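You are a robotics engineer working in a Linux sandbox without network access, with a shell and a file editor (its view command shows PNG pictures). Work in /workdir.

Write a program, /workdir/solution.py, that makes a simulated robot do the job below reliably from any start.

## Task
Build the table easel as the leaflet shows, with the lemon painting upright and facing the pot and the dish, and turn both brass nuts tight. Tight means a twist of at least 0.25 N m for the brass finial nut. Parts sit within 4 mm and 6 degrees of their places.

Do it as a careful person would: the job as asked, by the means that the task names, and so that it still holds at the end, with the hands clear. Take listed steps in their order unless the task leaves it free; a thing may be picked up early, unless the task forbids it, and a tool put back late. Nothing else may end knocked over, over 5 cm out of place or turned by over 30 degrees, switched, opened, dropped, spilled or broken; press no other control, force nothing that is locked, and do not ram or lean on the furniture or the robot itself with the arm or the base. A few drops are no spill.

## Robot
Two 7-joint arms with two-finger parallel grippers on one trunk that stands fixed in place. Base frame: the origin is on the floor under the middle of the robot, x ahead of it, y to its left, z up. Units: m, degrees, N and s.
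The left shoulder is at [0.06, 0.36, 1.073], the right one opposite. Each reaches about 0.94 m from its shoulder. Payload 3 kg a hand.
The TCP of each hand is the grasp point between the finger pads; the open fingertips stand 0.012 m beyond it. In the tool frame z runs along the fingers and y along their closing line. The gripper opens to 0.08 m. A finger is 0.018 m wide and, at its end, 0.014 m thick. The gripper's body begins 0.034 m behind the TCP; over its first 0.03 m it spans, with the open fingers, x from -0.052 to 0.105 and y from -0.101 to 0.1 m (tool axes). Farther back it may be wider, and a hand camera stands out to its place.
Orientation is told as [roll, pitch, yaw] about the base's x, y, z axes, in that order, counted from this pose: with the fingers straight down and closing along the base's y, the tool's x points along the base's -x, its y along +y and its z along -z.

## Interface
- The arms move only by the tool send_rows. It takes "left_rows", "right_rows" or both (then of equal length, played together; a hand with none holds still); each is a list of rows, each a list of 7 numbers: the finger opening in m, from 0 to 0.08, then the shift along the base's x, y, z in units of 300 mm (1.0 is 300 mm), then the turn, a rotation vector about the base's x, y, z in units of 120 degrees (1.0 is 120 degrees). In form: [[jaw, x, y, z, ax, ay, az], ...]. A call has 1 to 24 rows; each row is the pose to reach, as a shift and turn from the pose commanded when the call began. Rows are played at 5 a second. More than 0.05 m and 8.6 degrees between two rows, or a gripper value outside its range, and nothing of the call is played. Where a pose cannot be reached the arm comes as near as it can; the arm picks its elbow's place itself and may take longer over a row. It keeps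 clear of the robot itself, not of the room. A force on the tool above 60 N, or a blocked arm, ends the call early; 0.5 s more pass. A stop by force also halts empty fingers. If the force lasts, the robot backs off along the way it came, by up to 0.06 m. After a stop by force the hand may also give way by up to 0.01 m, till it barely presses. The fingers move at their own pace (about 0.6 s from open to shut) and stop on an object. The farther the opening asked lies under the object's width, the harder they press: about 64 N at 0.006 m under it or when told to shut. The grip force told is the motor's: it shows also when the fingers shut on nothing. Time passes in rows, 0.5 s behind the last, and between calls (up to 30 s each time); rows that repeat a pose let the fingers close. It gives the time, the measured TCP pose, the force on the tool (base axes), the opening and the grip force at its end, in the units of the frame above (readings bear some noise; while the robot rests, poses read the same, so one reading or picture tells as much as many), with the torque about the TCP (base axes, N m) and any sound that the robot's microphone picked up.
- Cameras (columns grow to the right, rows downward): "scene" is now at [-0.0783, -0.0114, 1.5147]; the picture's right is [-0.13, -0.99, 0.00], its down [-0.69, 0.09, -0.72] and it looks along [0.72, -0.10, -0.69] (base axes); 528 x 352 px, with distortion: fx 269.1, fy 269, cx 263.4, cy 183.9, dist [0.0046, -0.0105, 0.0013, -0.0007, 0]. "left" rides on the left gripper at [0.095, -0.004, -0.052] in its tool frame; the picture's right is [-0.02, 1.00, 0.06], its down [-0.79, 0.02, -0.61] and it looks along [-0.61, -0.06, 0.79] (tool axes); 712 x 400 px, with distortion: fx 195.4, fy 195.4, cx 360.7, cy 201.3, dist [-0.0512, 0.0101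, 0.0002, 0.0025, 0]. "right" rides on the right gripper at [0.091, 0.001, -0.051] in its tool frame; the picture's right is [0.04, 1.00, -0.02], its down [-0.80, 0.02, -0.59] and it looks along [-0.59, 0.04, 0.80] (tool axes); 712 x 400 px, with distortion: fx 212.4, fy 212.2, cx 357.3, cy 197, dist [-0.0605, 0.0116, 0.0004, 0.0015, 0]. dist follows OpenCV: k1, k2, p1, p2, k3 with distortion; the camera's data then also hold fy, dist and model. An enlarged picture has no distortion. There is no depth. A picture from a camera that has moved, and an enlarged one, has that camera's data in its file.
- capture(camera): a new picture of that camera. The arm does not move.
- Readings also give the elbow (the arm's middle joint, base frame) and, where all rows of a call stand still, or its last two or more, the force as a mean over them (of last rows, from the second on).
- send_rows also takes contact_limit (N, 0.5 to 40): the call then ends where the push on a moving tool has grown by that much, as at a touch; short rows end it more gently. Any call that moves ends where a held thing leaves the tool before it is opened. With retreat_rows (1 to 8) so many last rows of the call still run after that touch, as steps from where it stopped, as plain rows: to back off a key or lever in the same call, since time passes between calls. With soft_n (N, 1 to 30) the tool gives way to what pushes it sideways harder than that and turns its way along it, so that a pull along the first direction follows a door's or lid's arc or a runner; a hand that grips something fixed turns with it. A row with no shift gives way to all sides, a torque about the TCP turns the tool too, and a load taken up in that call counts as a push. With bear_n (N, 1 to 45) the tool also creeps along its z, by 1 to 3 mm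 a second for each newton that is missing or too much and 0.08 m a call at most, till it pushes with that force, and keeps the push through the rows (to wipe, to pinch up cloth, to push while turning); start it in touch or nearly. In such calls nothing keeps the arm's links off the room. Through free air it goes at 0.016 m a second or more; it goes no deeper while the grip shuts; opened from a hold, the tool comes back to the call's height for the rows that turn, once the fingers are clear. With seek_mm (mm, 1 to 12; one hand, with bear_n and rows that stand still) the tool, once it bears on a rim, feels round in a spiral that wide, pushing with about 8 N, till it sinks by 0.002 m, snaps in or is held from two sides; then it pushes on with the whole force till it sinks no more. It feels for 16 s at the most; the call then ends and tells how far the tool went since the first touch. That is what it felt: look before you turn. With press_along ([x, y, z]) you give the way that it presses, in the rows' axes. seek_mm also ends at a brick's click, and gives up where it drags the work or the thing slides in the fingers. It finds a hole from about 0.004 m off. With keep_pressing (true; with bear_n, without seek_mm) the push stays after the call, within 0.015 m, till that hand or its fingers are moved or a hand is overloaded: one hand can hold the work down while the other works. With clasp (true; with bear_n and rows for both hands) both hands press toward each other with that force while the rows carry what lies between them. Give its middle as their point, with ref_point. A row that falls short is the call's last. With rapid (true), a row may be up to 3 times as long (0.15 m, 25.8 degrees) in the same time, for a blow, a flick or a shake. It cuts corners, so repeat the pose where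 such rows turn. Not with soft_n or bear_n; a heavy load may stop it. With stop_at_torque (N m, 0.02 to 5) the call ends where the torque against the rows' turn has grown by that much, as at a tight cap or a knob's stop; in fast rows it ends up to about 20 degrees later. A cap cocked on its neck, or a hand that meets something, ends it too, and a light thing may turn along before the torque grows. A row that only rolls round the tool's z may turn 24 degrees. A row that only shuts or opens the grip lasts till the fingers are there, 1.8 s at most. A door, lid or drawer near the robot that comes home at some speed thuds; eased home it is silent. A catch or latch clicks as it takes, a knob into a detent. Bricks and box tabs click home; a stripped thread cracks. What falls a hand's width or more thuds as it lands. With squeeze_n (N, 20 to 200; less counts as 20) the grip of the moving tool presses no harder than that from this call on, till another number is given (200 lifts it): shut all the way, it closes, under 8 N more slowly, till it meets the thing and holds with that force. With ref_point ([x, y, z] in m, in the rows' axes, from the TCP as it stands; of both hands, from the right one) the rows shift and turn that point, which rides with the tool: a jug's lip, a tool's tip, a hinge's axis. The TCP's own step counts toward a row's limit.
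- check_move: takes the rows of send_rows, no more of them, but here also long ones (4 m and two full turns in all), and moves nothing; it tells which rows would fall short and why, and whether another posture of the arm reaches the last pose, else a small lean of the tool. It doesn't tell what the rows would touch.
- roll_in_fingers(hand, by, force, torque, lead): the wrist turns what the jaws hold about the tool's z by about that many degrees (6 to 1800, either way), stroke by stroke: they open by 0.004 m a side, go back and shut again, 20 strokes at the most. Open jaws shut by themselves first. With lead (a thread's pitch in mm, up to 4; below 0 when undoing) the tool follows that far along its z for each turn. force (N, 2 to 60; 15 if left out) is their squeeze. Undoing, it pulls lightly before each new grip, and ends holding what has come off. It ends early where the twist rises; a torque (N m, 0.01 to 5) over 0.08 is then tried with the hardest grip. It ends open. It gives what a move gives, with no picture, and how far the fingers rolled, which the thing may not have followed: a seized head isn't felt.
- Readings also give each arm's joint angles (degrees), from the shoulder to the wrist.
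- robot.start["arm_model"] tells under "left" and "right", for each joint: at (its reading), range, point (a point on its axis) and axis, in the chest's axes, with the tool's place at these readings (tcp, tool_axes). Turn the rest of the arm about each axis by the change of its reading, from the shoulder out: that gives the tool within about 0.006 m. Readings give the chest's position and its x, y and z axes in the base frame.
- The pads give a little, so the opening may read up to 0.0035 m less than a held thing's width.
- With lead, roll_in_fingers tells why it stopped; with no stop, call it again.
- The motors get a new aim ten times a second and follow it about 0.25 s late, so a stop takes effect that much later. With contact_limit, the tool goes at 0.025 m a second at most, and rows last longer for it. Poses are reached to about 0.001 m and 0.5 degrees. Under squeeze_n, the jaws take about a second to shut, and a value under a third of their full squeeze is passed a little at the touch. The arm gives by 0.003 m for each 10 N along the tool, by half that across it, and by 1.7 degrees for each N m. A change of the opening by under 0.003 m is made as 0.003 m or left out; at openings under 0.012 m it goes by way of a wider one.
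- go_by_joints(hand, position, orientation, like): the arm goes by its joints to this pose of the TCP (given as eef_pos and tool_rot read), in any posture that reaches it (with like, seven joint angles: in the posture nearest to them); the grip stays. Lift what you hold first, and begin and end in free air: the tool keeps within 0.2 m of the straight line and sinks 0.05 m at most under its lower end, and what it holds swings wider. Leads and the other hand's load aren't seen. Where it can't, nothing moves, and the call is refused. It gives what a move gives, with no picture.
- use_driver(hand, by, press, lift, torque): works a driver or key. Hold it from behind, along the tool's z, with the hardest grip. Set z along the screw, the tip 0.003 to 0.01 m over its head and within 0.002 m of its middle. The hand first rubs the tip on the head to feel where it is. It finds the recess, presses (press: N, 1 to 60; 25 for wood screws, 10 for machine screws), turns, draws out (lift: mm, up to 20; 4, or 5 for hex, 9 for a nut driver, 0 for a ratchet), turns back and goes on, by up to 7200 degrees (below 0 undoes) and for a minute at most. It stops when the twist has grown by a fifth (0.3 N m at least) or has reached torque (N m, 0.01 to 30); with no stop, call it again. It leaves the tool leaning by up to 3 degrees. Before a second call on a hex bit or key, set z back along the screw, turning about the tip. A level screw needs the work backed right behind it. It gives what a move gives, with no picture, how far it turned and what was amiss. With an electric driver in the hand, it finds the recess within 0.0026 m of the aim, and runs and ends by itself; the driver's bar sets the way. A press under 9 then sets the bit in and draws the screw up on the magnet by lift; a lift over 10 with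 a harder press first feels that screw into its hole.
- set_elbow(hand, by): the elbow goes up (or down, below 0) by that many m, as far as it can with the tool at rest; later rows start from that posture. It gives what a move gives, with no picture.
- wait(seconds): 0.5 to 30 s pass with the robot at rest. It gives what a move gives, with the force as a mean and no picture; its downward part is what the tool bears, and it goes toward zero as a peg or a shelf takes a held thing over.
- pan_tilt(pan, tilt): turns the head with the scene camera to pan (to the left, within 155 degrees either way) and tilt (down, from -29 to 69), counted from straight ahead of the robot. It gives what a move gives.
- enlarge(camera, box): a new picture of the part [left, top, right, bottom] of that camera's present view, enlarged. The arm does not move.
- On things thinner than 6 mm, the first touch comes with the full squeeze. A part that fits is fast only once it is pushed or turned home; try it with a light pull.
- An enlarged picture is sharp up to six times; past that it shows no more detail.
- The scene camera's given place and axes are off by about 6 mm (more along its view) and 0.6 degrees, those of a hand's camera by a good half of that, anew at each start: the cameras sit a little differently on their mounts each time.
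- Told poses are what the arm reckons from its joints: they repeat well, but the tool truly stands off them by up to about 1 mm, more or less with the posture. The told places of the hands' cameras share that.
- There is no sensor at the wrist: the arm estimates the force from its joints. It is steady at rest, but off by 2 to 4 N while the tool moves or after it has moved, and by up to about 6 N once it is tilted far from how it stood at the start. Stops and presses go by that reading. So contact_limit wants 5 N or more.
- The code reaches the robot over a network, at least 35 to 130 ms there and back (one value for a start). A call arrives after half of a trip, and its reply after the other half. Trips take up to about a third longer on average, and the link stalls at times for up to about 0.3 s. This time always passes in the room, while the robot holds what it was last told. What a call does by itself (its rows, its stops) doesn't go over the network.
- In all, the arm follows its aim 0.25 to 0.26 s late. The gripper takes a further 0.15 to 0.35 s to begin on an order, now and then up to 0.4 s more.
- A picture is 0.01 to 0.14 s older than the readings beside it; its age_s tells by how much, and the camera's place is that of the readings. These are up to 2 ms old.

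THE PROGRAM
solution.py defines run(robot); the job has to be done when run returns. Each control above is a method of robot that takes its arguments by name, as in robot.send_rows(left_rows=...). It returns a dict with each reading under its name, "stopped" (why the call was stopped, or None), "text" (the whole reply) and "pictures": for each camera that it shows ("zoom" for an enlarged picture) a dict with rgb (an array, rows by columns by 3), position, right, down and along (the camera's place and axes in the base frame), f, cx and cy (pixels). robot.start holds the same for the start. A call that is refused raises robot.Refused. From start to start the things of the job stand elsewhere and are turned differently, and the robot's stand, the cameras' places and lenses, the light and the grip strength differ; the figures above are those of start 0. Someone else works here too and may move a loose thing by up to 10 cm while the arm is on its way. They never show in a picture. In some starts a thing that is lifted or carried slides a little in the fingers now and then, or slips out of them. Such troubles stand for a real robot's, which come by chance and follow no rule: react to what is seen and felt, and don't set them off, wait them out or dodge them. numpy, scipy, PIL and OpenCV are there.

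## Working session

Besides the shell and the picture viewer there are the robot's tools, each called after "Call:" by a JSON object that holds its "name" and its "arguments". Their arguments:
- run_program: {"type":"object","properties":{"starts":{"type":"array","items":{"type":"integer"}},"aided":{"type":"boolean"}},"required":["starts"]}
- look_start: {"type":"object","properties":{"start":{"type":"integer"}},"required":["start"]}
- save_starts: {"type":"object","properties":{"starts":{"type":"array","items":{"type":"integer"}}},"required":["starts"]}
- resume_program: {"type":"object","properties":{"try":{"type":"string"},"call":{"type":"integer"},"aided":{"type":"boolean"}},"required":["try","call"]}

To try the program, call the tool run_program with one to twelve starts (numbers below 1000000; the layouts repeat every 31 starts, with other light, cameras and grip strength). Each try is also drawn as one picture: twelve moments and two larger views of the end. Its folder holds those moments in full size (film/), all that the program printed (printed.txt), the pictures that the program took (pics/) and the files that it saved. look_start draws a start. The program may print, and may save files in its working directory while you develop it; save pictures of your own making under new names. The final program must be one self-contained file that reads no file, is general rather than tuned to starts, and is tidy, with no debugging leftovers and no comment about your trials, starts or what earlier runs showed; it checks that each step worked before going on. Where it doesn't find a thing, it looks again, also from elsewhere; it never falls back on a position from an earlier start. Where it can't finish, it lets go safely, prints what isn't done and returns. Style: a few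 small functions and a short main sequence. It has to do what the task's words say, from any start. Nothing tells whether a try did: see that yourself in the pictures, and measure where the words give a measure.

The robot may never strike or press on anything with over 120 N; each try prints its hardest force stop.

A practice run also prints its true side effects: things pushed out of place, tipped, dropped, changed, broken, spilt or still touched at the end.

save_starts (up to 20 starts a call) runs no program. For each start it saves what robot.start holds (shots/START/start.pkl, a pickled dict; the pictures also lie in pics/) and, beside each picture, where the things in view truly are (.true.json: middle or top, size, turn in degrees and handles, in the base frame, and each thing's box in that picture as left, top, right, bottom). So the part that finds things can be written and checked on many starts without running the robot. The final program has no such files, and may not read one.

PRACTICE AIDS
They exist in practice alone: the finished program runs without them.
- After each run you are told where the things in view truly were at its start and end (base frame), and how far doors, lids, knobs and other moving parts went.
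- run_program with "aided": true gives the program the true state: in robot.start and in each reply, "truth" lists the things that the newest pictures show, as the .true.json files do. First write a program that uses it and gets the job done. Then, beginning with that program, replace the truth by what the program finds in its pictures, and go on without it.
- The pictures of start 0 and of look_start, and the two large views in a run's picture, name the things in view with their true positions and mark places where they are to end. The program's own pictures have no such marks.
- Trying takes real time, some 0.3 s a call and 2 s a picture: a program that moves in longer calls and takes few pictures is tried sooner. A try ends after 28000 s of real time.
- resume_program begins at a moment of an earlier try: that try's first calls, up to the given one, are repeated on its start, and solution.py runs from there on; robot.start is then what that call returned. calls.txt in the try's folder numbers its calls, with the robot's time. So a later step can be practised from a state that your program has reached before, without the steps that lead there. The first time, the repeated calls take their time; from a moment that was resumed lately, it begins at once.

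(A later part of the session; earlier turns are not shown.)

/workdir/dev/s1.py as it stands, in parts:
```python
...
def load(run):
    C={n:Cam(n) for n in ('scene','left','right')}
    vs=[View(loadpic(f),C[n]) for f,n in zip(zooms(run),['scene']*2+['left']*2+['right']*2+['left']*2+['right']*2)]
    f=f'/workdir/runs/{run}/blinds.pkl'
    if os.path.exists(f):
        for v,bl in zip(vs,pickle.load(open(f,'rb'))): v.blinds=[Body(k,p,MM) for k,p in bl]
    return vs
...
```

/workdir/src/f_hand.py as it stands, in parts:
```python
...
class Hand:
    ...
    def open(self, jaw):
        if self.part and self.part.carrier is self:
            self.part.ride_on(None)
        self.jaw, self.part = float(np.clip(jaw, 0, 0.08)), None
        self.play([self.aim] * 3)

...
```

```bash
cd /workdir && cat src/j_joint.py src/k_main.py dev/hook.py dev/mk.py
```

```text
# ---------------------------------------------------------------- joining parts

ENDS = [(-SPAN, 0, 0), (SPAN, 0, 0)]
# For each kind: its mate, its place on the mate as it enters, its way in and how deep (mm),
# where it waits before that, and the spots on it that the cameras watch.
JOINTS = {
    'upright': ('base', (SPAN, ROW, 0), -Z, 21, (0, 0, 20), [(0, 0, 0), (0, 0, 130)]),
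    'brace': ('base', (SPAN, SLOT, 10), -Z, 10, (0, 7, 15), [(0, 0, 0)]),
    'peg': ('upright', (0, -34.5, PEG_LEVEL), Y, 26.5, (0, -12, 0), [(0, 15, 0)]),
    'ledge': ('upright', (0, 0, POST), -Z, 118, (0, 0, 38), ENDS),
    'painting': ('ledge', (0, 0, 16), -Z, 6, (0, 0, 135), [(-50, 0, 0), (50, 0, 0)]),
    'clamp': ('upright', (0, 0, POST), -Z, 20, (0, 0, 38), ENDS),
    'rail': ('upright', (0, 0, 218), -Z, 23, (0, 0, 15), ENDS),
    'nut': ('upright', (0, 0, 218), -Z, 10, (0, 0, 12), [(0, 0, 0)]),
    'dish': ('base', (*RECESS['dish'], 0), -Z, 5, (0, 0, 15), [(0, 0, 0)]),
    'pot': ('base', (*RECESS['pot'], 0), -Z, 5, (0, 0, 20), [(0, 0, 10)]),
}
FIRST_GO = {'peg': 11, 'ledge': 30, 'nut': 1}    # how deep the hand that brings these takes them
BRINK = -2.5                                     # the depth at which a part is lined up


class Joint:
    """The place of one part on the easel, reckoned from the parts that take it."""

    def __init__(self, bench, kind, side):
        mate, place, self.way, self.depth, self.wait, self.spots = JOINTS[kind]
        self.kind, self.scale, self.first_go = kind, bench.scale, FIRST_GO.get(kind, self.depth)
        self.place = np.multiply(place, [side or 1, 1, 1])
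        self.mates = [bench.the('base')] if mate == 'base' else [
            body for (its_kind, its_side), body in sorted(bench.fitted.items()) if its_kind == mate and side in (0, its_side)]

    def pose(self, depth=0.0, offset=(0, 0, 0)):
        points = [mate.point(*self.place) for mate in self.mates]
        along = points[1] - points[0] if len(points) > 1 else self.mates[0].pose[:3, 0]
        mouth = upright_at(np.mean(points, 0), np.degrees(np.arctan2(along[1], along[0])))
        return mouth @ shift(*(self.way * depth + offset) * self.scale)

    def depth_of(self, part):
        return at(inv(self.pose()) @ part.pose) @ self.way / self.scale

    def site(self, obstacles):
        inside = self.pose(self.first_go)
        return Site(inside, obstacles, way=self.pose(0, self.wait) @ inv(inside))

    def suits(self, grip):
        """A nut is held from straight above, and the ledge so that its right end stays free."""
        if self.kind == 'ledge':
            return grip[0, 0] < 0 and at(grip, -0.08 * Z)[0] < 0.005
        return self.kind != 'nut' or grip[2, 2] < -0.999


def fetch(bench, joint):
    """Lift a part in a grip in which it can be set in; where there is none, stand it elsewhere first."""
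    parts = sorted((body for body in bench.loose() if body.kind == joint.kind), key=lambda body: body.point()[0])
    if not parts:
        raise Trouble(f'no {joint.kind} is to be seen')
    if joint.kind == 'upright' and not all(easy_hold(bench, part, bench.besides(*parts, *bench.easel()), 47) for part in parts):
        pull_rack(bench)
    parts = [part for part in parts if easy_hold(bench, part, bench.besides(part))] or parts[:1]
    if not easy_hold(bench, parts[0], bench.besides(parts[0])):
        make_room(bench, parts[0])
    hands = bench.hands[:1] if joint.kind == 'ledge' else bench.hands
    grips, seat = grips_of(parts[0], joint.suits), joint.site(bench.besides(*parts))
    for _ in range(2):
        for part in parts:
            hold = best_hold(hands, part, grips, seat, site_of(bench, part))
            if hold:
                lift(bench, part, hold)
                return hold.hand
        put_aside(bench, parts[0], at(joint.pose()), next_hold=lambda site: best_hold(hands, parts[0], grips, seat, site))
    raise Trouble(f'no grip on the {joint.kind} serves')


def post_observer(bench, hand, joint, deepest):
    """Bring the free hand's camera to where it sees the joint from another side than the working hand's."""
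    free, mouth = bench.other(hand), joint.pose(min(deepest, max(joint.depth_of(hand.part), 0)))
    spots = at(mouth, np.multiply(joint.spots, joint.scale))
    probes = np.vstack([spots + 0.012 * axis for axis in (X, -X, Y, -Y, Z)])
    arm = [body for tool in (hand.pose, mouth @ hand.grip, joint.pose(deepest) @ hand.grip, mouth @ hand.grip @ BACK)
           for body in hand.bodies(tool)]
    blinds = arm[4:8] + bench.besides(hand.part, bench.the('base'), *joint.mates)
    own = unit(hand.pose[:3, 1] * [1, 1, 0])
    options = []
    for heading, pitch, distance in itertools.product(range(-150, 151, 15), (22, 32, 45), (0.26, 0.32, 0.39)):
        towards = turn(Z * heading)
        eye = spots.mean(0) - at(towards @ turn(Y * pitch), X * distance)
        hidden = np.any([body.hides(eye, probes, 0) for body in blinds], axis=0).mean()
        for lean in (10, 25):
            pose = tool_pose(eye, heading, at(towards, -Y * lean)) @ shift(*-at(free.camera.offset))
            cost = 5 * hidden - 2 * (towards[:3, 0] @ own) ** 2 + 4 * distance + pitch / 60 + 0.4 * free.strain(pose)
            options.append((cost, pose))
    for cost, pose in sorted(options, key=lambda option: option[0]):
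        bodies = free.bodies(pose, 0.08)
        if (np.isfinite(cost) and free.wrist(pose)[0][0] > 0.2 and clear(bodies, arm, 0.05)
                and clear(bodies, bench.things, 0.025) and route(free, pose, bench.things, hand.bodies())):
            free.jaw = 0.08
            return bench.travel(free, pose)
    return bench.travel(free, free.home)


def sight(bench, part, joint, slack):
    """Measure a part and its mates from both hands."""
    for mate in joint.mates:
        mate.doubt(np.multiply([1.5, 1.5, 0.4], slack), np.multiply(MATE_TURNS[mate.kind], slack))
    spots = at(part.pose, np.multiply(joint.spots, joint.scale))
    views = [bench.look(hand.camera, spot, 0.05) for hand in bench.hands for spot in spots]
    measure(bench, [part, *joint.mates], views)


MATE_TURNS = {'base': [0, 0, 0.5], 'upright': [0.4, 0.4, 1], 'ledge': [1, 0.3, 0.5]}


def sight_held(bench, hand, joint, slack):
    hand.part.doubt(np.multiply([3, 1.5, 3], slack), np.multiply([0.5, 3, 0.5], slack), at(hand.pose), hand.pose)
    sight(bench, hand.part, joint, slack)


def line_up(bench, hand, joint):
    """Measure and correct until the held part stands right before its place."""
    dodge = shift(*np.copysign(2.2 * MM, joint.pose()[:3, :3] @ joint.wait))
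    for _ in range(6):
        sight_held(bench, hand, joint, 0.6)
        error = step_to(hand.part.pose, joint.pose(BRINK))
        if joint.kind in ('nut', 'pot', 'dish'):
            error[5] = 0
        error[3:] *= np.abs(error[3:]) > 0.3
        if np.linalg.norm(np.cross(error[:3], joint.pose()[:3, :3] @ joint.way)) < 0.35 * MM and np.abs(error[3:]).max() < 0.6:
            return
        goal = moved(hand.aim, error, hand.part.point())
        hand.follow(between(hand.aim, dodge @ goal, 10, 3) + [goal])


def advance(hand, joint, depth, newtons=7):
    """Take the held part along its way to this depth, or till it bears; tell how deep it is."""
    step = joint.pose()[:3, :3] @ joint.way * (depth - joint.depth_of(hand.part)) * joint.scale
    hand.feel(shift(*step) @ hand.aim, newtons)
    return joint.depth_of(hand.part)


def set_in(bench, hand, joint):
    """Bring the held part to its place and slide it in."""
    part = hand.part
    bench.travel(hand, joint.pose(0, joint.wait) @ hand.grip)
    post_observer(bench, hand, joint, joint.first_go)
    part.doubt([3, 1.5, 3], [0.5, 3, 0.5], at(hand.pose), hand.pose)
    measure(bench, [part], [bench.look(each.camera, part.corners(), 0.025) for each in bench.hands])
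    hand.move(joint.pose(0, joint.wait) @ hand.grip)
    beyond = 5 if joint.first_go == joint.depth or joint.kind == 'nut' else 0
    for newtons in (7, 10, 14, 14):
        hand.move(joint.pose(BRINK) @ hand.grip, 8)
        line_up(bench, hand, joint)
        if advance(hand, joint, joint.first_go + beyond, newtons) > joint.first_go - 2.5:
            return
    hand.move(joint.pose(BRINK) @ hand.grip, 4)
    hand.move(joint.pose(0, joint.wait) @ hand.grip, 8)
    raise Trouble(f'the {joint.kind} does not go in')


def push_home(bench, hand, joint):
    """Let go of a peg that has entered its hole, and push it in with the shut fingertips."""
    peg = hand.part
    let_go(bench, hand)
    behind = shift(0, -22 * joint.scale) @ turn(Z * 90) @ turn(Y * -35) @ DOWN @ shift(0.009, 0, -TIP)
    hand.open(0)
    start = joint.pose(joint.depth_of(peg) - 6) @ behind
    hand.move(start @ BACK)
    hand.move(start, 8)
    hand.feel(joint.pose(joint.depth + 1) @ behind, 10)
    hand.move(start, 8)
    hand.move(start @ BACK)


def hand_down(bench, hand, joint):
    """The other hand takes the ledge by its end, outside the uprights, and lowers it on to the pegs."""
    ledge, other = hand.part, bench.other(hand)
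    grip = shift(*np.multiply([94, 0, 13], ledge.scale)) @ turn(Z * 180) @ turn(Y * -48) @ DOWN
    other.jaw = 0.07
    bench.travel(other, ledge.pose @ grip @ BACK @ BACK)
    other.move(ledge.pose @ grip @ BACK)
    seen = ledge.copy().doubt([2, 2, 1], 0.3)
    measure(bench, [seen], [bench.look(other.camera, ledge.point(SPAN, 0, 0), 0.05)])
    if other.feel(seen.pose @ grip):
        raise Trouble('the fingers met something on their way to the ledge')
    other.shut_on(ledge, width_of(ledge, grip))
    let_go(bench, hand)
    post_observer(bench, other, joint, joint.depth)
    for newtons in (7, 12):
        if advance(other, joint, joint.depth + 5, newtons) > joint.depth - 3:
            break
    let_go(bench, other)


def screw_tight(bench, hand, joint):
    """Run a nut down its stud, and tighten it."""
    nut = hand.part
    for _ in range(4):
        reply = hand.robot.roll_in_fingers(hand=hand.name, by=1800, force=15, torque=0.35, lead=1.25)
        hand.note(reply)
        if 'twist' in reply['text']:
            break
    nut.pose = joint.pose(joint.depth)
    let_go(bench, hand)


def fit(bench, kind, side):
    """Fetch a part, join it to the easel, and see that it sits in its place."""
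    joint = Joint(bench, kind, side)
    hand = fetch(bench, joint)
    part = hand.part
    set_in(bench, hand, joint)
    if kind in FIRST_GO:
        {'peg': push_home, 'ledge': hand_down, 'nut': screw_tight}[kind](bench, hand, joint)
    else:
        let_go(bench, hand)
    part.pose = joint.pose(joint.depth)
    sight(bench, part.doubt(2, 1), joint, 0.6)
    if apart(part.pose, joint.pose(joint.depth), 3, 5) > 1:
        raise Trouble(f'the {kind} does not sit in its place')
    part.ride_on(bench.the('base'))
    bench.fitted[kind, side] = part


# ---------------------------------------------------------------- the job

FRAME = [('upright', -1), ('upright', 1), ('brace', -1), ('brace', 1)]
MOUNT = [('peg', -1), ('peg', 1), ('ledge', 0), ('painting', 0), ('clamp', 0), ('rail', 0), ('nut', -1), ('nut', 1)]
WARE = [('dish', 0), ('pot', 0)]
TURNED = upright_at([0.62, -0.04, 0.765], -135)    # the base with its back in reach of the right hand
FACING = upright_at([0.64, -0.02, 0.765], -103)    # the base facing the robot, in reach of both hands


def brace_strain(hand, stance):
    """How hard it is for the hand to lean in from behind the base, as the braces need it."""
    behind = turn(Z * 270) @ turn(Y * -25) @ DOWN @ BACK
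    return max(hand.strain(stance @ shift(side * SPAN * MM, 0.075, 0.02) @ behind) for side in (-1, 1))


def free_hands(bench):
    """After a mishap: stand what is held on the table, and draw back."""
    for hand in bench.hands:
        if hand.part and hand.width > 0.003 and hand.part.kind != 'base':
            model = bench.on_table(hand.part.kind)
            radius = np.linalg.norm(model.corners()[:, :2], axis=1).max()
            bench.travel(bench.other(hand), bench.other(hand).home)
            spot = free_spots(bench, at(hand.home), radius, bench.besides(hand.part))[0]
            set_down(bench, hand, upright_at([*spot[:2], 0], yaw_of(hand.part.pose)) @ model.pose)
        elif apart(hand.aim, hand.home, 1, 1) > 1:
            hand.open(hand.width + 0.008)
            hand.move(hand.aim @ BACK, 8)


def attempt(bench, step, *details):
    for _ in range(3):
        try:
            if step is not survey:
                review(bench)
            return step(bench, *details)
        except Trouble as trouble:
            reason = trouble
            free_hands(bench)
    raise reason


def run(robot):
    bench = Bench(robot)
    try:
        attempt(bench, survey)
        stances = (TURNED, partial(brace_strain, bench.hands[1])), (FACING,), (bench.the('base').pose,)
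        for stance, steps in zip(stances, (FRAME, MOUNT, WARE)):
            attempt(bench, slide_base, *stance)
            for kind, side in steps:
                attempt(bench, fit, kind, side)
    except Trouble as trouble:
        print(f'Stopped: {trouble}. Not fitted:', ', '.join(step[0] for step in FRAME + MOUNT + WARE if step not in bench.fitted))
# ---- dev harness
import pickle,time,sys,base64,traceback,zlib
np.set_printoptions(precision=1,suppress=True,linewidth=200)
LOG=open('log.txt','w',buffering=1)
class S: n=0; t=0; last={}; truth={}; k=0; pic=0; bench=None; t0=time.time()
def log(*a): print(f'{S.n:4d} {S.t:5.0f}',*a,file=LOG)
NAME={'base':'easel base','upright':'easel upright','brace':'easel brace','peg':'ledge peg','ledge':'easel ledge','painting':'lemon painting','clamp':'dark clamp bar','rail':'easel head rail','pot':'blue water pot','dish':'white paint dish','nut':'brass finial nut'}
K6=np.array([1e3,1e3,1e3,1,1,1])
def extra(o): return [l for l in o['text'].split('\n') if l.strip() and not l.startswith(('left_','right_','time','chest','head','stops so','left joints','right joints','taken')) and 'times; it has' not in l]
class Proxy:
    def __init__(s,r): s.r=r; s.start=r.start; s.Refused=r.Refused
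    def __getattr__(s,n):
        f=getattr(s.r,n)
        def g(**k):
            o=f(**k); S.n+=1; S.t=o.get('time',S.t); S.last=o
            N={}
            for t in o.get('truth') or []: N.setdefault(t['name'],[]).append(t)
            if n in('enlarge','capture'): S.truth.update(N)
            if n not in('enlarge','capture','pan_tilt') and extra(o): log('   >',n,' | '.join(extra(o))[:400])
            return o
        return g
def draw(view,bodies,others=()):
    im=np.clip(view.rgb[:,:,::-1],0,255).astype(np.uint8).copy()
    for j,b in enumerate(bodies):
        for p in b.outline(view,[*bodies,*others])[1]: cv2.circle(im,tuple(np.rint(p*8).astype(int)),6,[(0,255,0),(255,0,255),(255,255,0),(0,0,255)][j%4],-1,cv2.LINE_AA,3)
    return im if view.camera.name=='scene' else im[::-1,::-1]
def vs_truth(b):
    T=S.truth.get(NAME.get(b.kind))
    if not T: return ''
    t=min(T,key=lambda t:np.linalg.norm(b.middle()-t['centre'])); return f"T{(b.middle()-t['centre'])*1e3}t{t.get('tilt')}"
def state(B):
    T=B.things
    return dict(things=[(b.kind,b.pose,b.scale,T.index(b.carrier) if b.carrier in T else None) for b in T],fitted={k:T.index(b) for k,b in B.fitted.items()},missing=list(B.missing),level=B.level,scale=B.scale,mounts=[c.mount for c in (B.head,B.hands[0].camera,B.hands[1].camera)],n=S.n)
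def restore(B,s):
    B.things=[Body(k,p,sc) for k,p,sc,_ in s['things']]
    for b,t in zip(B.things,s['things']):
        if t[3] is not None: b.ride_on(B.things[t[3]])
    B.fitted={k:B.things[i] for k,i in s['fitted'].items()}; B.missing=s['missing']; B.level=s['level']; B.scale=s['scale']
    for c,m in zip((B.head,B.hands[0].camera,B.hands[1].camera),s['mounts']): c.mount=m
def wrapf(name,owner=None):
    def deco(w):
        f=getattr(owner,name) if owner else globals()[name]
        g=lambda *a,**k:w(f,*a,**k); g.__name__=name
        setattr(owner,name,g) if owner else globals().__setitem__(name,g)
    return deco
@wrapf('zoom',Camera)
def _(f,*a):
    v=f(*a); v.n=S.n; return v
@wrapf('measure')
def _(f,B,bodies,views,*a,**k):
    before=[b.pose for b in bodies]
    pickle.dump(dict(things=[(b.kind,b.pose,b.scale) for b in B.things if b not in bodies],bodies=[(b.kind,b.pose,b.scale,b.pivot,b.spread) for b in bodies],views=[(v.n,v.camera.name,v.camera.mount,[(b.kind,b.pose) for b in v.blinds]) for v in views]),open(f'm{S.n:04d}.pkl','wb'))
    try: return f(B,bodies,views,*a,**k)
    finally:
        log('  meas',*[f'| {b.kind[:3]} {step_to(p,b.pose)*K6} a'+','.join(f'{agreement(b,[v],B.things)*100:.0f}' for v in views)+vs_truth(b) for b,p in zip(bodies,before)])
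        ims=[cv2.resize(draw(v,bodies,B.things),(712,400)) for v in views]; ims+=[ims[0]*0]*(len(ims)%2)*(len(ims)>1)
        cv2.imwrite(f'm{S.n:04d}.jpg',np.vstack([np.hstack(ims[i:i+2]) for i in range(0,len(ims),2)]),[1,85])
@wrapf('feel',Hand)
def _(f,h,goal,*a,**k):
    r=f(h,goal,*a,**k); log('  feel',h.name,r,'short',step_to(h.pose,goal)[:3]*1e3,'F',S.last[h.name+'_ft_force']); return r
@wrapf('shut_on',Hand)
def _(f,h,part,w):
    try: return f(h,part,w)
    finally: log(' grip',h.name,part.kind,f'{h.width*1e3:.1f}/{w*1e3:.1f}',part.local(at(h.pose)),coordinates(h,h.pose)[3:],S.last[h.name+'_grasp_force'])
@wrapf('advance')
def _(f,h,j,d,*a):
    e=step_to(np.eye(4),inv(j.pose())@h.part.pose)*K6; r=f(h,j,d,*a); log(' advance',j.kind,'from',e,'to',d,f'got {r:.1f}'); return r
@wrapf('review')
def _(f,B):
    n=S.n; old=list(B.things); f(B)
    if S.n-n>5: log(' review took',S.n-n,'new',[(b.kind,b.point()*1e3,round(tilt_of(b.pose))) for b in B.things if b not in old],'missing',B.missing)
for _n in ('put_aside','make_room','pull_rack','free_hands'):
    @wrapf(_n)
    def _(f,B,*a,**k): log(' '+f.__name__,*[x.kind for x in a[:1]]); return f(B,*a,**k)
RESUME=None
@wrapf('attempt')
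def _(f,B,step,*a):
    S.k+=1; S.bench=B
    if RESUME:
        k,s1,sk=pickle.loads(zlib.decompress(base64.b64decode(RESUME)))
        if S.k==1: restore(B,s1); pickle.dump(s1,open('state02.pkl','wb')); S.n+=sk['n']
        if S.k<k: return
        if S.k==k: restore(B,sk)
    if S.k>STOP: raise SystemExit
    pickle.dump(state(B),open(f'state{S.k:02d}.pkl','wb'))
    log(f'== {S.k}',step.__name__,*[x for x in a if isinstance(x,(str,int))],f'real {time.time()-S.t0:.0f} cpu {time.process_time():.0f}')
    r=f(B,step,*a)
    if step.__name__=='survey': log(' scale',B.scale*1e3,'level',B.level,B.missing,*[f'{b.kind[:3]}{vs_truth(b)}' for b in B.things])
    if step.__name__=='fit': log(' DONE',a,step_to(np.eye(4),inv(B.the('base').pose)@B.fitted[a].pose)/np.r_[[B.scale]*3,1,1,1])
    return r
def _init(s,m): Exception.__init__(s,m); log('!! TROUBLE',m,[f.name for f in traceback.extract_stack() if f.name not in('_','<lambda>','_init')][-4:])
Trouble.__init__=_init
STOP=99
@wrapf('run')
def _(f,robot):
    try: f(Proxy(robot))
    except SystemExit: pass
    except Exception: log('!! CRASH',traceback.format_exc()); raise
    log('END',f'real {time.time()-S.t0:.0f} cpu {time.process_time():.0f}')
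# mk.py [stop] [run k] : build solution.py with the harness
import sys,glob,pickle,base64,zlib
s=''.join(open(f).read().rstrip('\n')+'\n\n\n' for f in sorted(glob.glob('/workdir/src/[a-z]_*.py')))
a=sys.argv[1:]
if a[:1]==['final']: s=s.rstrip('\n')+'\n'
else:
    s+=open('/workdir/dev/hook.py').read()
    if a: s+=f'STOP={a[0]}\n'
    if len(a)>2:
        L=lambda k:pickle.load(open(f'/workdir/runs/{a[1]}/state{k:02d}.pkl','rb')); k=int(a[2])
        s+=f'RESUME={base64.b64encode(zlib.compress(pickle.dumps((k,L(2),L(k)))))!r}\n'; print('call',L(k)['n'])
    if len(a)>3: s+=open(a[3]).read()
compile(s,'s','exec'); open('/workdir/solution.py','w').write(s)
```

```bash
cd /workdir && ls runs runs/014_start4 runs/014_start4/film; cat runs/014_start4/calls.txt | cut -c1-400; cat runs/014_start4/log.txt | cut -c1-400; cat runs/014_start4/printed.txt | tail -20
```

```text
runs:
002_start1
004_start2
005_start2
007_start2
007_start21
008_start21
009_start21
010_start21
011_start100
011_start101
011_start102
011_start103
011_start104
011_start93
011_start94
011_start95
011_start96
011_start97
011_start98
011_start99
012_start103
013_start105
013_start106
013_start107
013_start108
013_start109
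013_start110
013_start111
013_start112
013_start113
013_start114
014_start4
014_start8

runs/014_start4:
calls.txt
film
film.png
log.txt
pics
printed.txt
solution.py

runs/014_start4/film:
00_0s.png
01_0s.png
02_0s.png
03_0s.png
04_0s.png
05_0s.png
06_3s.png
07_3s.png
08_3s.png
09_3s.png
10_3s.png
11_3s.png
1 0.1 s capture
2 0.2 s capture
3 1.5 s send_rows
4 3.4 s send_rows
   4     3    > send_rows the left forearm leant on something, up to 36 N | stopped in row 6 (left hand): the arm was blocked; the commanded pose is now the measured one
   4     3 !! TROUBLE left hand: stopped in row 6 (left hand): the arm was blocked; the commanded pose is now the measured one ['run', '__init__', 'move', 'follow']
   4     3 !! CRASH Traceback (most recent call last):
  File "solution.py", line 1498, in _
    try: f(Proxy(robot))
         ~^^^^^^^^^^^^^^
  File "solution.py", line 1391, in run
    bench = Bench(robot)
  File "solution.py", line 789, in __init__
    hand.move(hand.home, 40)
    ~~~~~~~~~^^^^^^^^^^^^^^^
  File "solution.py", line 648, in move
    self.follow(between(self.aim, goal, mm, 6), **options)
    ~~~~~~~~~~~^^^^^^^^^^^^^^^^^^^^^^^^^^^^^^^^^^^^^^^^^^^
  File "solution.py", line 645, in follow
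    raise Trouble(f'{self.name} hand: {amiss}')
<run_path>.Trouble: left hand: stopped in row 6 (left hand): the arm was blocked; the commanded pose is now the measured one

  File "<frozen runpy>", line 88, in _run_code
  File "solution.py", line 1445, in <lambda>
    g=lambda *a,**k:w(f,*a,**k); g.__name__=name
                    ~^^^^^^^^^^
  File "solution.py", line 1498, in _
    try: f(Proxy(robot))
         ~^^^^^^^^^^^^^^
  File "solution.py", line 1391, in run
    bench = Bench(robot)
  File "solution.py", line 789, in __init__
    hand.move(hand.home, 40)
    ~~~~~~~~~^^^^^^^^^^^^^^^
  File "solution.py", line 648, in move
    self.follow(between(self.aim, goal, mm, 6), **options)
    ~~~~~~~~~~~^^^^^^^^^^^^^^^^^^^^^^^^^^^^^^^^^^^^^^^^^^^
  File "solution.py", line 645, in follow
    raise Trouble(f'{self.name} hand: {amiss}')
<run_path>.Trouble: left hand: stopped in row 6 (left hand): the arm was blocked; the commanded pose is now the measured one
```

```bash
cd /workdir && cut -c1-260 runs/014_start8/log.txt | sed -n '1,200p' | grep -n -A60 '== 8' | head -90
```

```text
90: 265   348 == 8 fit peg -1 real 460 cpu 28
91- 269   355   meas | peg [1.  0.5 0.  0.  0.  0.1] a94T[-0.2 -0.3  0.4]t0
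92- 271   361   feel right False short [ 0.2 -0.6  0.9] F [1.5, -0.3, 0.1]
93- 272   363  grip right peg 18.7/19.9 [ -0.6 -15.   11. ] [ 15.9   9.5 -33.8   0. ] 63.9
94- 277   375   meas | peg [ 0.2  0.5  0.4  0.5 -0.3 -0.1] a90,93T[-0.1  0.6  1. ]t0
95- 281   377   meas | peg [-0.5  0.3 -0.1  0.1  0.5 -0.4] a96,89T[-0.1 -0.2  1.5]t1 | upr [ 1.3 -0.2 -0.2  0.1 -0.  -0.7] a87,82T[0.4 0.6 0.1]t0
96- 282   379    > send_rows stopped in row 6 (right hand): the force on the tool changed by as much as was asked; the commanded pose now lies on the row's line, as far along as the tool got
97- 282   379   feel right True short [ 8.8 -3.  -0.9] F [-0.3, -0.8, 1.5]
98- 282   379  advance peg from [-0.2 -4.9 -0.  -0.5 -0.1  0.2] to 11 got 2.2
99- 285   379   meas | peg [-0.2 -0.2 -0.1 -0.2 -0.1  0.1] a94,86T[-0.4 -0.5  1.6]t1 | upr [-0.7 -0.1  0.1 -0.4 -1.6 -0.7] a77,91T[-0.2 -0.6  0.1]t2
100- 288   380   meas | peg [ 0.  -0.1 -0.2  0.   0.  -0.1] a86,82T[-0.4  0.4  1.3]t1 | upr [ 1.2 -0.1 -0.   0.5  1.1  0.6] a83,100T[0.1 0.2 0.1]t0
101- 291   382   meas | peg [ 0.6  0.1  0.3  0.2 -0.  -0.1] a96,93T[0.2 0.2 1.5]t1 | upr [-0.5  0.5  0.   0.1  0.3  0.2] a92,94T[0.1 0.4 0.1]t0
102- 292   384    > send_rows stopped in row 7 (right hand): the force on the tool changed by as much as was asked; the commanded pose now lies on the row's line, as far along as the tool got
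103- 292   384   feel right True short [ 3.2 -2.2  0.3] F [0.9, 0.5, -0.8]
104- 292   384  advance peg from [ 0.3 -1.1 -0.1  0.1  0.1 -0.4] to 11 got 7.2
105- 295   385   meas | peg [-0.4  0.4 -0.1 -0.1  0.1  0. ] a92,76T[0.3 0.4 0.9]t1 | upr [-2.5  0.7  0.3  1.1 -0.5 -0.3] a39,86T[ 2.6 -0.9  0.4]t3
106- 298   386 !! TROUBLE the upright is not where it should be ['line_up', 'sight_held', 'sight', 'measure']
107- 298   386   meas | peg [-0.1 -0.4  0.3  0.1 -0.1  0.2] a82,89T[-0.7 -0.   1.3]t1 | upr [ 0.   1.2  0.   0.2 -0.1  0.2] a6,82T[ 7.4 -2.1  0.4]t3
108- 298   386  free_hands
109- 304   397   meas | peg [ 3.7 -1.  -5.1 -0.8  1.7  0.2] a73,0T[  4.9  -2.3 -14. ]t36
110- 305   398 !! TROUBLE right hand: the arm fell short ['free_hands', 'set_down', 'move', 'follow']
111- 305   398 END real 541 cpu 31
```

View /workdir/start0/pics/000_scene.png

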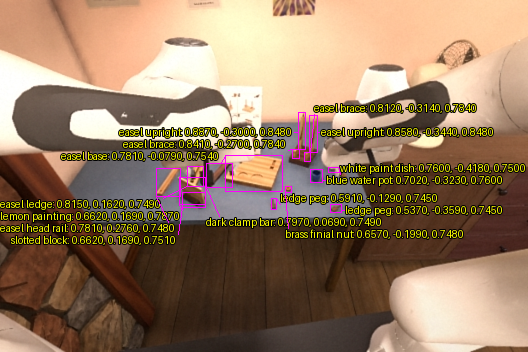

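View /workdir/runs/014_start4/film.png

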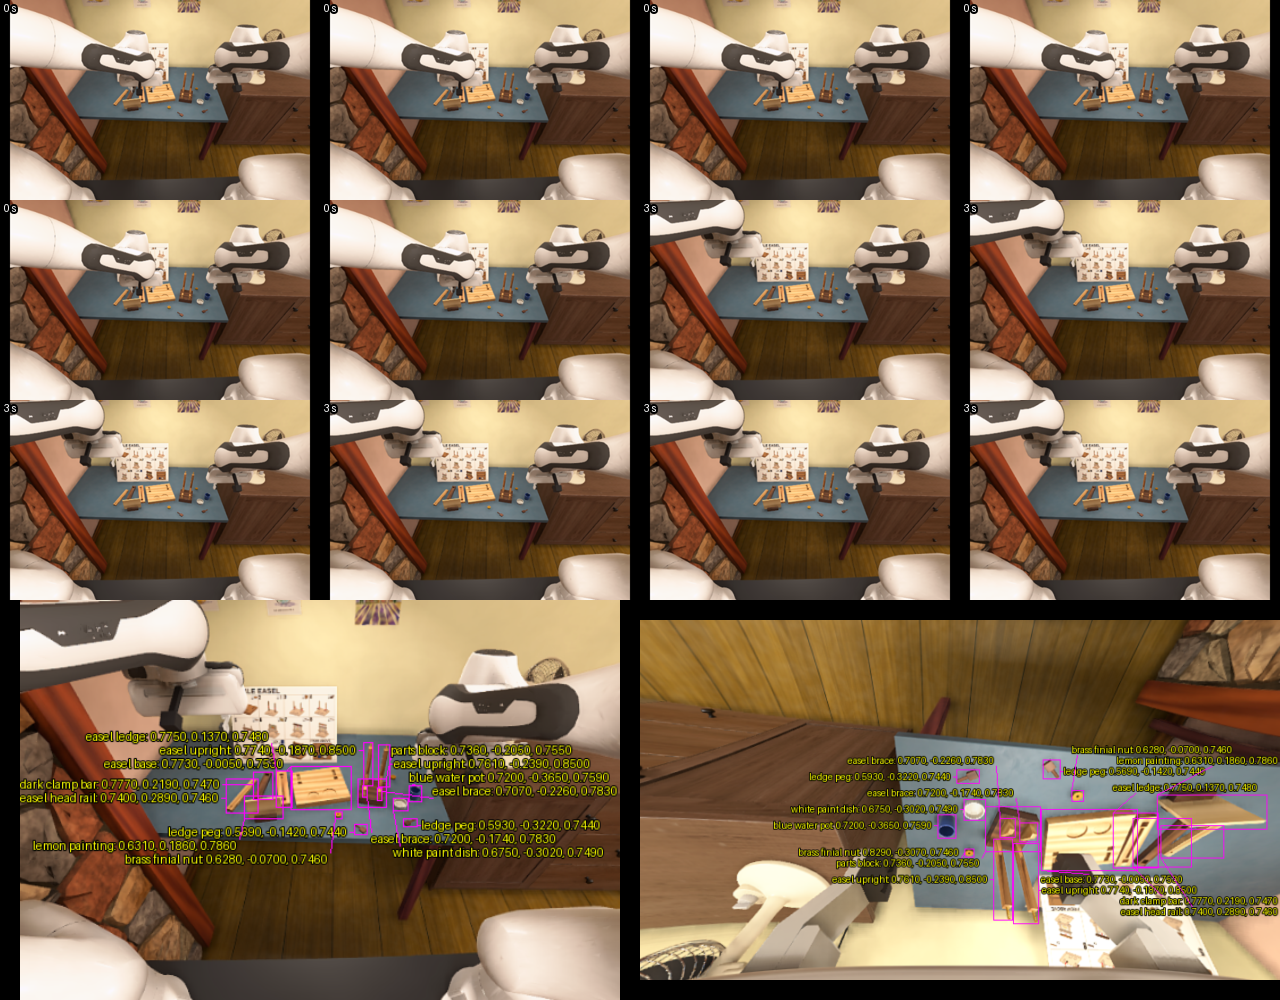

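```bash
cd /workdir && ls shots | tr '\n' ' '; cat dev/lib.py dev/dry.py dev/ed.py dev/par.sh dev/sheet.py; python - <<'E'
import pickle,numpy as np
np.set_printoptions(precision=3,suppress=True,linewidth=200)
for i in range(31):
    s=pickle.load(open(f'/workdir/shots/{i}/start.pkl','rb'))
    print(i,s['left_eef_pos'],s['left_elbow'],s['left_tool_rot'],s['right_eef_pos'],s['right_elbow'],s['right_tool_rot'])
E
```

```text
0 1 10 1000 1001 1002 1003 11 12 13 14 15 16 17 18 19 2 20 21 22 23 24 25 26 27 28 29 3 30 31 32 33 34 35 36 37 38 39 4 40 5 54321 6 62 63 64 7 77777 8 9 999999 import glob,json,sys,os,pickle,time
sys.path.insert(0,'/workdir/dev')
from sheet import sheet
from truth import things
for f in sorted(glob.glob('/workdir/src/[a-z]_*.py')): exec(compile(open(f).read(),f,'exec'))
np.set_printoptions(precision=2,suppress=True,linewidth=170)
def loadpic(f):
    p=json.load(open(f[:-4]+'.json')); p['rgb']=cv2.imread(f)[:,:,::-1]; return p
def zooms(run): return sorted(glob.glob(f'/workdir/runs/{run}/pics/*zoom.png'),key=lambda f:int(os.path.basename(f).split('_')[0]))
def draw(view,bodies,others=(),k=1):
    im=np.clip(view.rgb[:,:,::-1],0,255).astype(np.uint8).copy()
    if k!=1: im=cv2.resize(im,None,fx=k,fy=k,interpolation=cv2.INTER_CUBIC)
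    for j,b in enumerate(bodies):
        _,px,n,_=b.outline(view,[*bodies,*others])
        for p in px: cv2.circle(im,tuple(np.rint(((p+.5)*k-.5)*8).astype(int)),9,[(0,255,0),(255,0,255),(255,255,0),(0,0,255)][j%4],-1,cv2.LINE_AA,3)
    return im if view.camera.name=='scene' else im[::-1,::-1].copy()
def TT(s):
    T={}
    for t in things(s%31): T.setdefault(t['name'],[]).append(t)
    return T
import lib
from lib import *
from s1 import NAME
class R0:
    def __init__(s,st): s.start=st
    def capture(s,camera): return s.start
    def pan_tilt(s,**k): pass
OUT=[]; ROWS=[0]
def play(h,poses,**k):
    p0=h.aim
    for p in poses:
        assert apart(p0,p,50,8.6)<1,(step_to(p0,p)); p0=p
        w,t=h.wrist(p)
        if np.linalg.norm(w-h.shoulder)>.715 or abs(t)>164: OUT.append('!reach'); break
    ROWS[0]+=len(poses)+3; h.pose=h.aim=poses[-1]
    if not h.part: h.width=h.jaw
Hand.play=play
def feel(h,goal,newtons=7):
    if h.part:
        low=h.part.copy(goal@inv(h.grip)).corners()[:,2].min()-B.level
        if low<0: h.play(between(h.aim,shift(0,0,-low)@goal,2,2)); return True
    h.play(between(h.aim,goal,2,2)); return False
Hand.feel=feel
def shut_on(h,part,width):
    h.jaw=0;h.width=width;h.part=part;part.ride_on(h); g=h.grip
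    OUT.append(f"{h.name[0].upper()}{part.kind[:2]}{tilt_of(g@DOWN):.0f}")
Hand.shut_on=shut_on
Bench.look=lambda *a:None
lib.measure=lambda *a:None
def review(b):
    for h in b.hands: h.jaw=.08; b.travel(h,h.home)
lib.review=review
lib.screw_tight=lambda b,h,j:lib.let_go(b,h)
def world(s):
    T=TT(s); sc=T['easel base'][0]['size'][0]/210; z=T['easel base'][0]['centre'][2]-13*sc; B=[Body('table',shift(.5,-.48,z),MM)]
    for k,n in NAME.items():
        for t in T.get(n,[]):
            b=Body(k,upright_at(t['centre'],t['yaw']),sc); b.pose=b.frame(*-b.shape.middle); b.pose[2,3]=z+sc*{'base':26,'upright':5,'brace':30,'peg':4,'painting':4}.get(k,0); B.append(b)
    U=[b for b in B if b.kind=='upright']; d=U[0].point()-U[1].point(); d*=-np.sign(d[1]); p=(U[0].point()+U[1].point())/2; p[2]=z
    B.append(Body('rack',upright_at(p,np.degrees(np.arctan2(d[1],d[0])))@shift(0,-33*sc),sc))
    B.append(Body('stand',[b for b in B if b.kind=='painting'][0].frame(0,0,-4),sc))
    B[0].pose[1,3]=min(-.33,min(b.point()[1] for b in B[1:])-.075); B[0].pose[0,3]=min(.55,min(b.point()[0] for b in B[1:])-.045)
    B.append(Body('leaflet',B[0].frame(430,600)@turn(-Z*90),MM))
    return B,sc,z
def survey(b):
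    global B; B=b; b.things,b.scale,b.level=world(S)
lib.survey=survey
po=lib.post_observer
def post(b,h,j,d):
    po(b,h,j,d); o=b.other(h)
    if apart(o.aim,o.home,1,1)<1: OUT.append('(noobs)')
lib.post_observer=post
rt=lib.route
def why(hand,pose,obst,arm):
    bs=hand.bodies(pose,max(hand.width,hand.jaw))+([hand.part.copy(pose@inv(hand.grip))] if hand.part else [])
    return coordinates(hand,pose).round(2),float(hand.strain(pose)),[(a.kind,o.kind) for a in bs for o in [*obst,*arm] if a.nears(o,0)]
def travel(b,hand,goal,tr=Bench.travel):
    try: tr(b,hand,goal)
    except Trouble: OUT.append(str([why(hand,p,b.besides(hand.part),b.other(hand).bodies()) for p in (hand.aim,shift(0,0,.025)@hand.aim,goal,shift(0,0,.05)@goal,shift(0,0,.1)@goal)])); raise
Bench.travel=travel
def attempt(b,step,*a):
    try:
        if step is not survey: review(b)
        step(b,*a)
        if step is lib.slide_base: p=b.the('base').pose; OUT.append(f'[{p[0,3]:.2f} {p[1,3]:.2f} {yaw_of(p):.0f}]')
    except Trouble as e: OUT.append(f'FAIL {step.__name__} {a if step is fit else ""} {e}'); raise StopIteration
lib.attempt=attempt
st=pickle.load(open(f'/workdir/shots/0/start.pkl','rb'))
if __name__=='__main__':
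  for S in map(int,sys.argv[1:]):
    OUT.clear(); ROWS[0]=0; t0=time.time()
    try: lib.run(R0(st))
    except StopIteration: pass
    print(S,f'{time.time()-t0:.0f}s {ROWS[0]/5:.0f}',*OUT,flush=True)
def sub(f,a,b,n=1):
    f='/workdir/'+f; s=open(f).read(); assert a in s,(f,a); open(f,'w').write(s.replace(a,b,n))
def cut(f,a,b,new):
    f='/workdir/'+f; s=open(f).read(); i=s.index(a); j=s.index(b,i+1) if b else len(s); open(f,'w').write(s[:i]+new+s[j:])
#!/bin/bash
# par.sh script args... : split args over two processes
export OMP_NUM_THREADS=1 OPENBLAS_NUM_THREADS=1; s=$1; shift; A=(); B=(); i=0
for x in "$@"; do if ((i++%2)); then B+=($x); else A+=($x); fi; done
timeout 560 python $s ${A[@]} > /tmp/a.txt 2>&1 & timeout 560 python $s ${B[@]} > /tmp/b.txt 2>&1; wait; cat /tmp/a.txt /tmp/b.txt | grep -v '^ *[~^]*$'
import sys,cv2,numpy as np
def sheet(files,out,cols=4,scale=1,rot=False,labels=None):
    ims=[]
    for i,f in enumerate(files):
        im=cv2.imread(f) if isinstance(f,str) else f
        if rot: im=im[::-1,::-1].copy()
        if scale!=1: im=cv2.resize(im,None,fx=scale,fy=scale,interpolation=cv2.INTER_AREA if scale<1 else cv2.INTER_CUBIC)
        im=im.copy()
        t=labels[i] if labels else (f.replace('/pics','').replace('runs/','').replace('shots/','')[-28:-4] if isinstance(f,str) else str(i))
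        cv2.putText(im,t,(3,14),0,.45,(0,0,0),3);cv2.putText(im,t,(3,14),0,.45,(0,255,255),1)
        ims.append(im)
    H=max(i.shape[0] for i in ims);W=max(i.shape[1] for i in ims)
    ims=[cv2.copyMakeBorder(i,0,H-i.shape[0],0,W-i.shape[1],0) for i in ims]
    while len(ims)%cols: ims.append(ims[0]*0)
    cv2.imwrite(out,np.vstack([np.hstack(ims[i:i+cols]) for i in range(0,len(ims),cols)]))
if __name__=='__main__':
    sheet(sys.argv[5:],sys.argv[1],int(sys.argv[2]),float(sys.argv[3]),sys.argv[4]=='1')
0 [0.4071, 0.0495, 1.0896] [0.0501, 0.35, 1.399] [0.0, 0.0, 0.0] [0.4512, -0.3354, 1.0093] [0.0141, -0.357, 1.3959] [0.0, -0.1, 0.0]
1 [0.515, 0.1729, 0.9858] [0.12, 0.333, 1.393] [0.0, 0.0, 0.0] [0.4692, -0.2177, 1.0512] [0.0351, -0.354, 1.399] [0.0, -0.2, -0.1]
2 [0.6106, 0.1681, 0.9861] [0.196, 0.316, 1.367] [0.0, 0.0, 0.0] [0.6027, -0.3396, 1.0726] [0.1381, -0.3569, 1.3898] [0.0, 0.0, 0.0]
3 [0.5533, 0.225, 1.0568] [0.1111, 0.343, 1.395] [0.0, 0.0, 0.0] [0.5368, -0.2677, 0.9949] [0.114, -0.3468, 1.395] [0.0, 0.0, 0.2]
4 [0.4786, 0.0822, 1.0419] [0.1001, 0.3298, 1.3958] [0.0, -0.1, 0.0] [0.4596, -0.32, 1.0725] [-0.003, -0.354, 1.393] [0.0, 0.0, 0.1]
5 [0.6367, 0.2138, 1.0576] [0.1859, 0.331, 1.3728] [0.0, 0.0, 0.0] [0.5656, -0.191, 1.0235] [0.141, -0.333, 1.3881] [0.0, 0.0, 0.0]
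6 [0.5928, 0.2989, 1.0269] [0.1462, 0.3501, 1.3879] [0.0, 0.0, 0.1] [0.6478, -0.2363, 0.9935] [0.2119, -0.3339, 1.3611] [0.0, 0.0, 0.0]
7 [0.5614, 0.2322, 0.9906] [0.1429, 0.339, 1.388] [0.0, 0.0, 0.0] [0.5561, -0.3111, 1.0814] [0.0931, -0.3539, 1.398] [0.0, 0.0, 0.0]
8 [0.4793, 0.075, 1.0369] [0.1051, 0.327, 1.3951] [0.0, 0.0, 0.0] [0.5313, -0.2974, 1.0174] [0.0939, -0.3531, 1.3982] [0.0, 0.0, 0.0]
9 [0.4793, 0.0749, 1.0383] [0.1039, 0.325, 1.3949] [0.0, 0.1, -0.1] [0.5718, -0.304, 1.0898] [0.1058, -0.3542, 1.3959] [0.0, 0.0, 0.0]
10 [0.5749, 0.1074, 1.0239] [0.1691, 0.31, 1.3769] [-0.1, -0.4, -0.3] [0.4805, -0.2706, 1.0156] [0.0501, -0.3539, 1.3991] [0.0, 0.1, 0.0]
11 [0.5223, 0.1175, 1.0795] [0.109, 0.3319, 1.3949] [0.0, 0.0, 0.0] [0.5687, -0.3351, 1.0922] [0.101, -0.358, 1.397] [0.0, 0.0, 0.0]
12 [0.5042, 0.2433, 0.9957] [0.089, 0.3479, 1.398] [0.0, 0.0, 0.1] [0.5684, -0.2399, 0.9963] [0.1448, -0.3399, 1.3881] [0.0, 0.0, 0.0]
13 [0.5691, 0.0386, 1.0351] [0.1819, 0.288, 1.367] [0.0, 0.0, 0.1] [0.4712, -0.3987, 1.0374] [0.0237, -0.3549, 1.398] [0.0, 0.0, 0.0]
14 [0.6229, 0.251, 1.0215] [0.1802, 0.34, 1.3759] [0.0, 0.0, 0.0] [0.6619, -0.201, 1.0368] [0.2151, -0.3238, 1.3581] [0.0, 0.0, 0.1]
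15 [0.6435, 0.2071, 1.0083] [0.2081, 0.327, 1.3621] [0.0, 0.1, 0.0] [0.5976, -0.3495, 0.9901] [0.164, -0.358, 1.3831] [0.0, 0.0, 0.0]
16 [0.6028, 0.1562, 1.065] [0.1671, 0.323, 1.379] [0.0, 0.0, 0.1] [0.588, -0.3259, 1.0286] [0.1399, -0.355, 1.39] [0.0, 0.0, -0.1]
17 [0.5753, 0.1018, 1.0949] [0.1539, 0.3149, 1.3831] [-0.1, -0.1, 0.0] [0.5725, -0.3458, 1.0699] [0.1101, -0.3589, 1.396] [0.0, 0.0, 0.0]
18 [0.5504, 0.164, 1.0552] [0.1238, 0.3329, 1.3921] [0.0, 0.0, 0.0] [0.5225, -0.2666, 1.0275] [0.0849, -0.35, 1.3979] [0.0, 0.0, 0.0]
19 [0.5433, 0.2281, 1.0824] [0.093, 0.3459, 1.398] [0.1, 0.0, -0.1] [0.5808, -0.2998, 0.9977] [0.1481, -0.3499, 1.3869] [0.0, 0.1, 0.0]
20 [0.5524, 0.1406, 0.9997] [0.1521, 0.3211, 1.384] [-0.1, 0.0, 0.1] [0.5479, -0.2737, 0.9876] [0.1269, -0.347, 1.3919] [0.0, 0.0, 0.0]
21 [0.4803, 0.07, 1.0323] [0.1089, 0.3229, 1.3939] [0.0, 0.0, 0.0] [0.4857, -0.3943, 1.0048] [0.0539, -0.3577, 1.4001] [0.0, 0.1, 0.0]
22 [0.5081, 0.195, 0.9934] [0.1051, 0.341, 1.3961] [0.0, 0.0, -0.1] [0.4418, -0.2668, 1.0948] [-0.0189, -0.3611, 1.39] [0.0, 0.0, 0.0]
23 [0.5656, 0.1762, 1.0441] [0.1371, 0.3321, 1.3889] [0.0, 0.0, 0.0] [0.5474, -0.389, 0.975] [0.1289, -0.3639, 1.392] [0.0, 0.0, 0.0]
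24 [0.6132, 0.3051, 1.0443] [0.1571, 0.3499, 1.385] [0.0, -0.2, 0.1] [0.6253, -0.244, 1.0884] [0.164, -0.34, 1.382] [0.0, 0.0, 0.0]
25 [0.6525, 0.1697, 1.0164] [0.2189, 0.316, 1.355] [0.0, 0.1, 0.0] [0.5466, -0.2394, 0.9935] [0.1281, -0.3421, 1.3921] [0.0, 0.0, 0.0]
26 [0.6246, 0.179, 0.9939] [0.2031, 0.3212, 1.3639] [0.0, 0.0, 0.0] [0.5886, -0.25, 1.0681] [0.1349, -0.3439, 1.3911] [0.0, 0.0, 0.0]
27 [0.598, 0.1882, 1.049] [0.161, 0.33, 1.382] [0.0, 0.0, 0.0] [0.5213, -0.321, 1.079] [0.0589, -0.3551, 1.4] [0.0, 0.1, 0.0]
28 [0.5984, 0.12, 1.0224] [0.1852, 0.3089, 1.3701] [-0.1, 0.0, 0.0] [0.496, -0.3207, 1.0702] [0.036, -0.3541, 1.399] [0.0, 0.0, 0.1]
29 [0.5274, 0.2106, 1.096] [0.0787, 0.347, 1.399] [0.0, 0.0, 0.0] [0.5124, -0.1876, 1.0633] [0.082, -0.346, 1.399] [0.0, 0.0, -0.1]
30 [0.6691, 0.1924, 1.0168] [0.2268, 0.32, 1.351] [0.0, 0.0, 0.0] [0.4813, -0.3175, 1.0267] [0.0379, -0.354, 1.399] [0.0, -0.1, 0.0]
```

```bash
cd /workdir && cat dev/s1.py; cat runs/013_start105/solution.py | tail -40; grep -l "leant\|blocked" runs/*/printed.txt; grep -h "leant\|blocked" runs/*/printed.txt | cut -c1-200 | head -20
```

```text
from lib import *
NAME={'base':'easel base','upright':'easel upright','brace':'easel brace','peg':'ledge peg','ledge':'easel ledge','painting':'lemon painting','clamp':'dark clamp bar','rail':'easel head rail','pot':'blue water pot','dish':'white paint dish','nut':'brass finial nut'}
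class Cam:
    def __init__(s,n): s.name=n; s.mount=np.eye(4)
def load(run):
    C={n:Cam(n) for n in ('scene','left','right')}
    vs=[View(loadpic(f),C[n]) for f,n in zip(zooms(run),['scene']*2+['left']*2+['right']*2+['left']*2+['right']*2)]
    f=f'/workdir/runs/{run}/blinds.pkl'
    if os.path.exists(f):
        for v,bl in zip(vs,pickle.load(open(f,'rb'))): v.blinds=[Body(k,p,MM) for k,p in bl]
    return vs
def truth(run):
    T={}
    for tr in pickle.load(open(f'/workdir/runs/{run}/truth.pkl','rb')):
        for t in tr or []:
            l=T.setdefault(t['name'],[])
            if not any(o['centre']==t['centre'] for o in l): l.append(t)
    return T
def compare(B,T,vs):
    out=[]
    for b in B.things:
        if b.kind in('leaflet','stand','table'): continue
        a=agreement(b,vs,B.things); s=f'{b.kind[:2]}{a*100:.0f}/{agreement(b,vs[:2],B.things)*100:.0f}'
        if NAME.get(b.kind) in T:
            t=min(T[NAME[b.kind]],key=lambda t:np.linalg.norm(b.middle()-t['centre'])); d=np.linalg.norm((b.middle()-t['centre']))*1000
            e=min(abs(wrap(yaw_of(b.pose)+x-t['yaw'])) for x in ALIKE[b.kind]) if b.kind not in('pot','dish','nut') else 0
            if d>3 or e>3: s+=f'[{d:.0f}mm {e:.0f}d]'
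        out.append(s)
    return ' '.join(out)
def offline(s):
    import lib
    run=os.path.basename(glob.glob(f'/workdir/runs/01[13]*start{s}')[0]); vs=load(run); T=truth(run)
    B=Bench.__new__(Bench); B.things,B.missing,B.fitted,B.level,B.scale=[],list(KIT),{},.74,.965e-3
    B.head=vs[0].camera; B.hands=[type('H',(),{'camera':vs[i].camera}) for i in (2,4)]; B.look_round=lambda:[vs]
    lib.touch_table=lambda b:T['easel base'][0]['foot_top_z'][0]
    survey(B); return B,T,vs
if __name__=='__main__':
  for s in sys.argv[1:]:
    t0=time.time(); B,T,vs=offline(s)
    print(s,round(time.time()-t0),round(B.scale*210/T['easel base'][0]['size'][0],3),compare(B,T,vs),B.missing)
    """Find the table by its near right corner, and the leaflet by its foot."""
    model = Body('table', shift(0, 0, bench.level), MM)
    corners = candidates(model, views, rect(0.3, 0.5, 0.5, -0.42), 3, 3)
    table, _ = best_of([model.copy(pose) for pose in corners], views, (), 3, 1)
    leaflet = Body('leaflet', model.pose, MM)
    foot = candidates(leaflet, views, rect(0.2, 0.5, *table.point(460, 600)[:2]), 1, 2)[0]
    leaflet.pose = foot @ turn(Z * (0 if foot[0, 1] > 0 else 180))
    bench.things += [table, leaflet]


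import pickle,time,sys
np.set_printoptions(precision=2,suppress=True,linewidth=170)
LOG=open('log.txt','w',buffering=1)
def log(*a): print(*a,file=LOG)
NP=[0]
def draw(view,bodies,others=(),tag=''):
    im=np.clip(view.rgb[:,:,::-1],0,255).astype(np.uint8).copy()
    for j,b in enumerate(bodies):
        _,px,n,_=b.outline(view,[*bodies,*others])
        for p in px: cv2.circle(im,tuple(np.rint(p*8).astype(int)),8,[(0,255,0),(255,0,255),(255,255,0),(0,0,255)][j%4],-1,cv2.LINE_AA,3)
    NP[0]+=1; cv2.imwrite(f'd{NP[0]:03d}_{tag}.jpg',im if view.camera.name=='scene' else im[::-1,::-1])
def extra(o): return [l for l in o['text'].split('\n') if not l.startswith(('left_','right_','time','chest','head','stops so','left joints','right joints','taken')) and 'times; it has' not in l]
def show(h,tag=''):
    l=h.readings;n=h.name; log(tag,'t',l['time'],at(h.pose)*1000,l[n+'_tool_rot'],'F',l[n+'_ft_force'],'T',l[n+'_torque'],'w',l[n+'_width'],l[n+'_grasp_force'],extra(l) or '')
def truths(o,T=None):
    N={}
    for t in o.get('truth',[]): N.setdefault(t['name'],[]).append(t)
    return {**(T or {}),**N}
def run(robot):
    TR=[]; en=robot.enlarge
    class R:
        start=robot.start
        def __getattr__(s,n): return getattr(robot,n)
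        def enlarge(s,**k):
            o=en(**k); TR.append(o.get('truth')); return o
    B=Bench(R())
    for views in B.look_round(): pass
    TR.append(robot.capture(camera='scene').get('truth'))
    pickle.dump(TR,open('truth.pkl','wb'))
    pickle.dump([[(b.kind,b.pose) for b in v.blinds] for v in views],open('blinds.pkl','wb'))
runs/014_start4/printed.txt
<run_path>.Trouble: left hand: stopped in row 6 (left hand): the arm was blocked; the commanded pose is now the measured one
```

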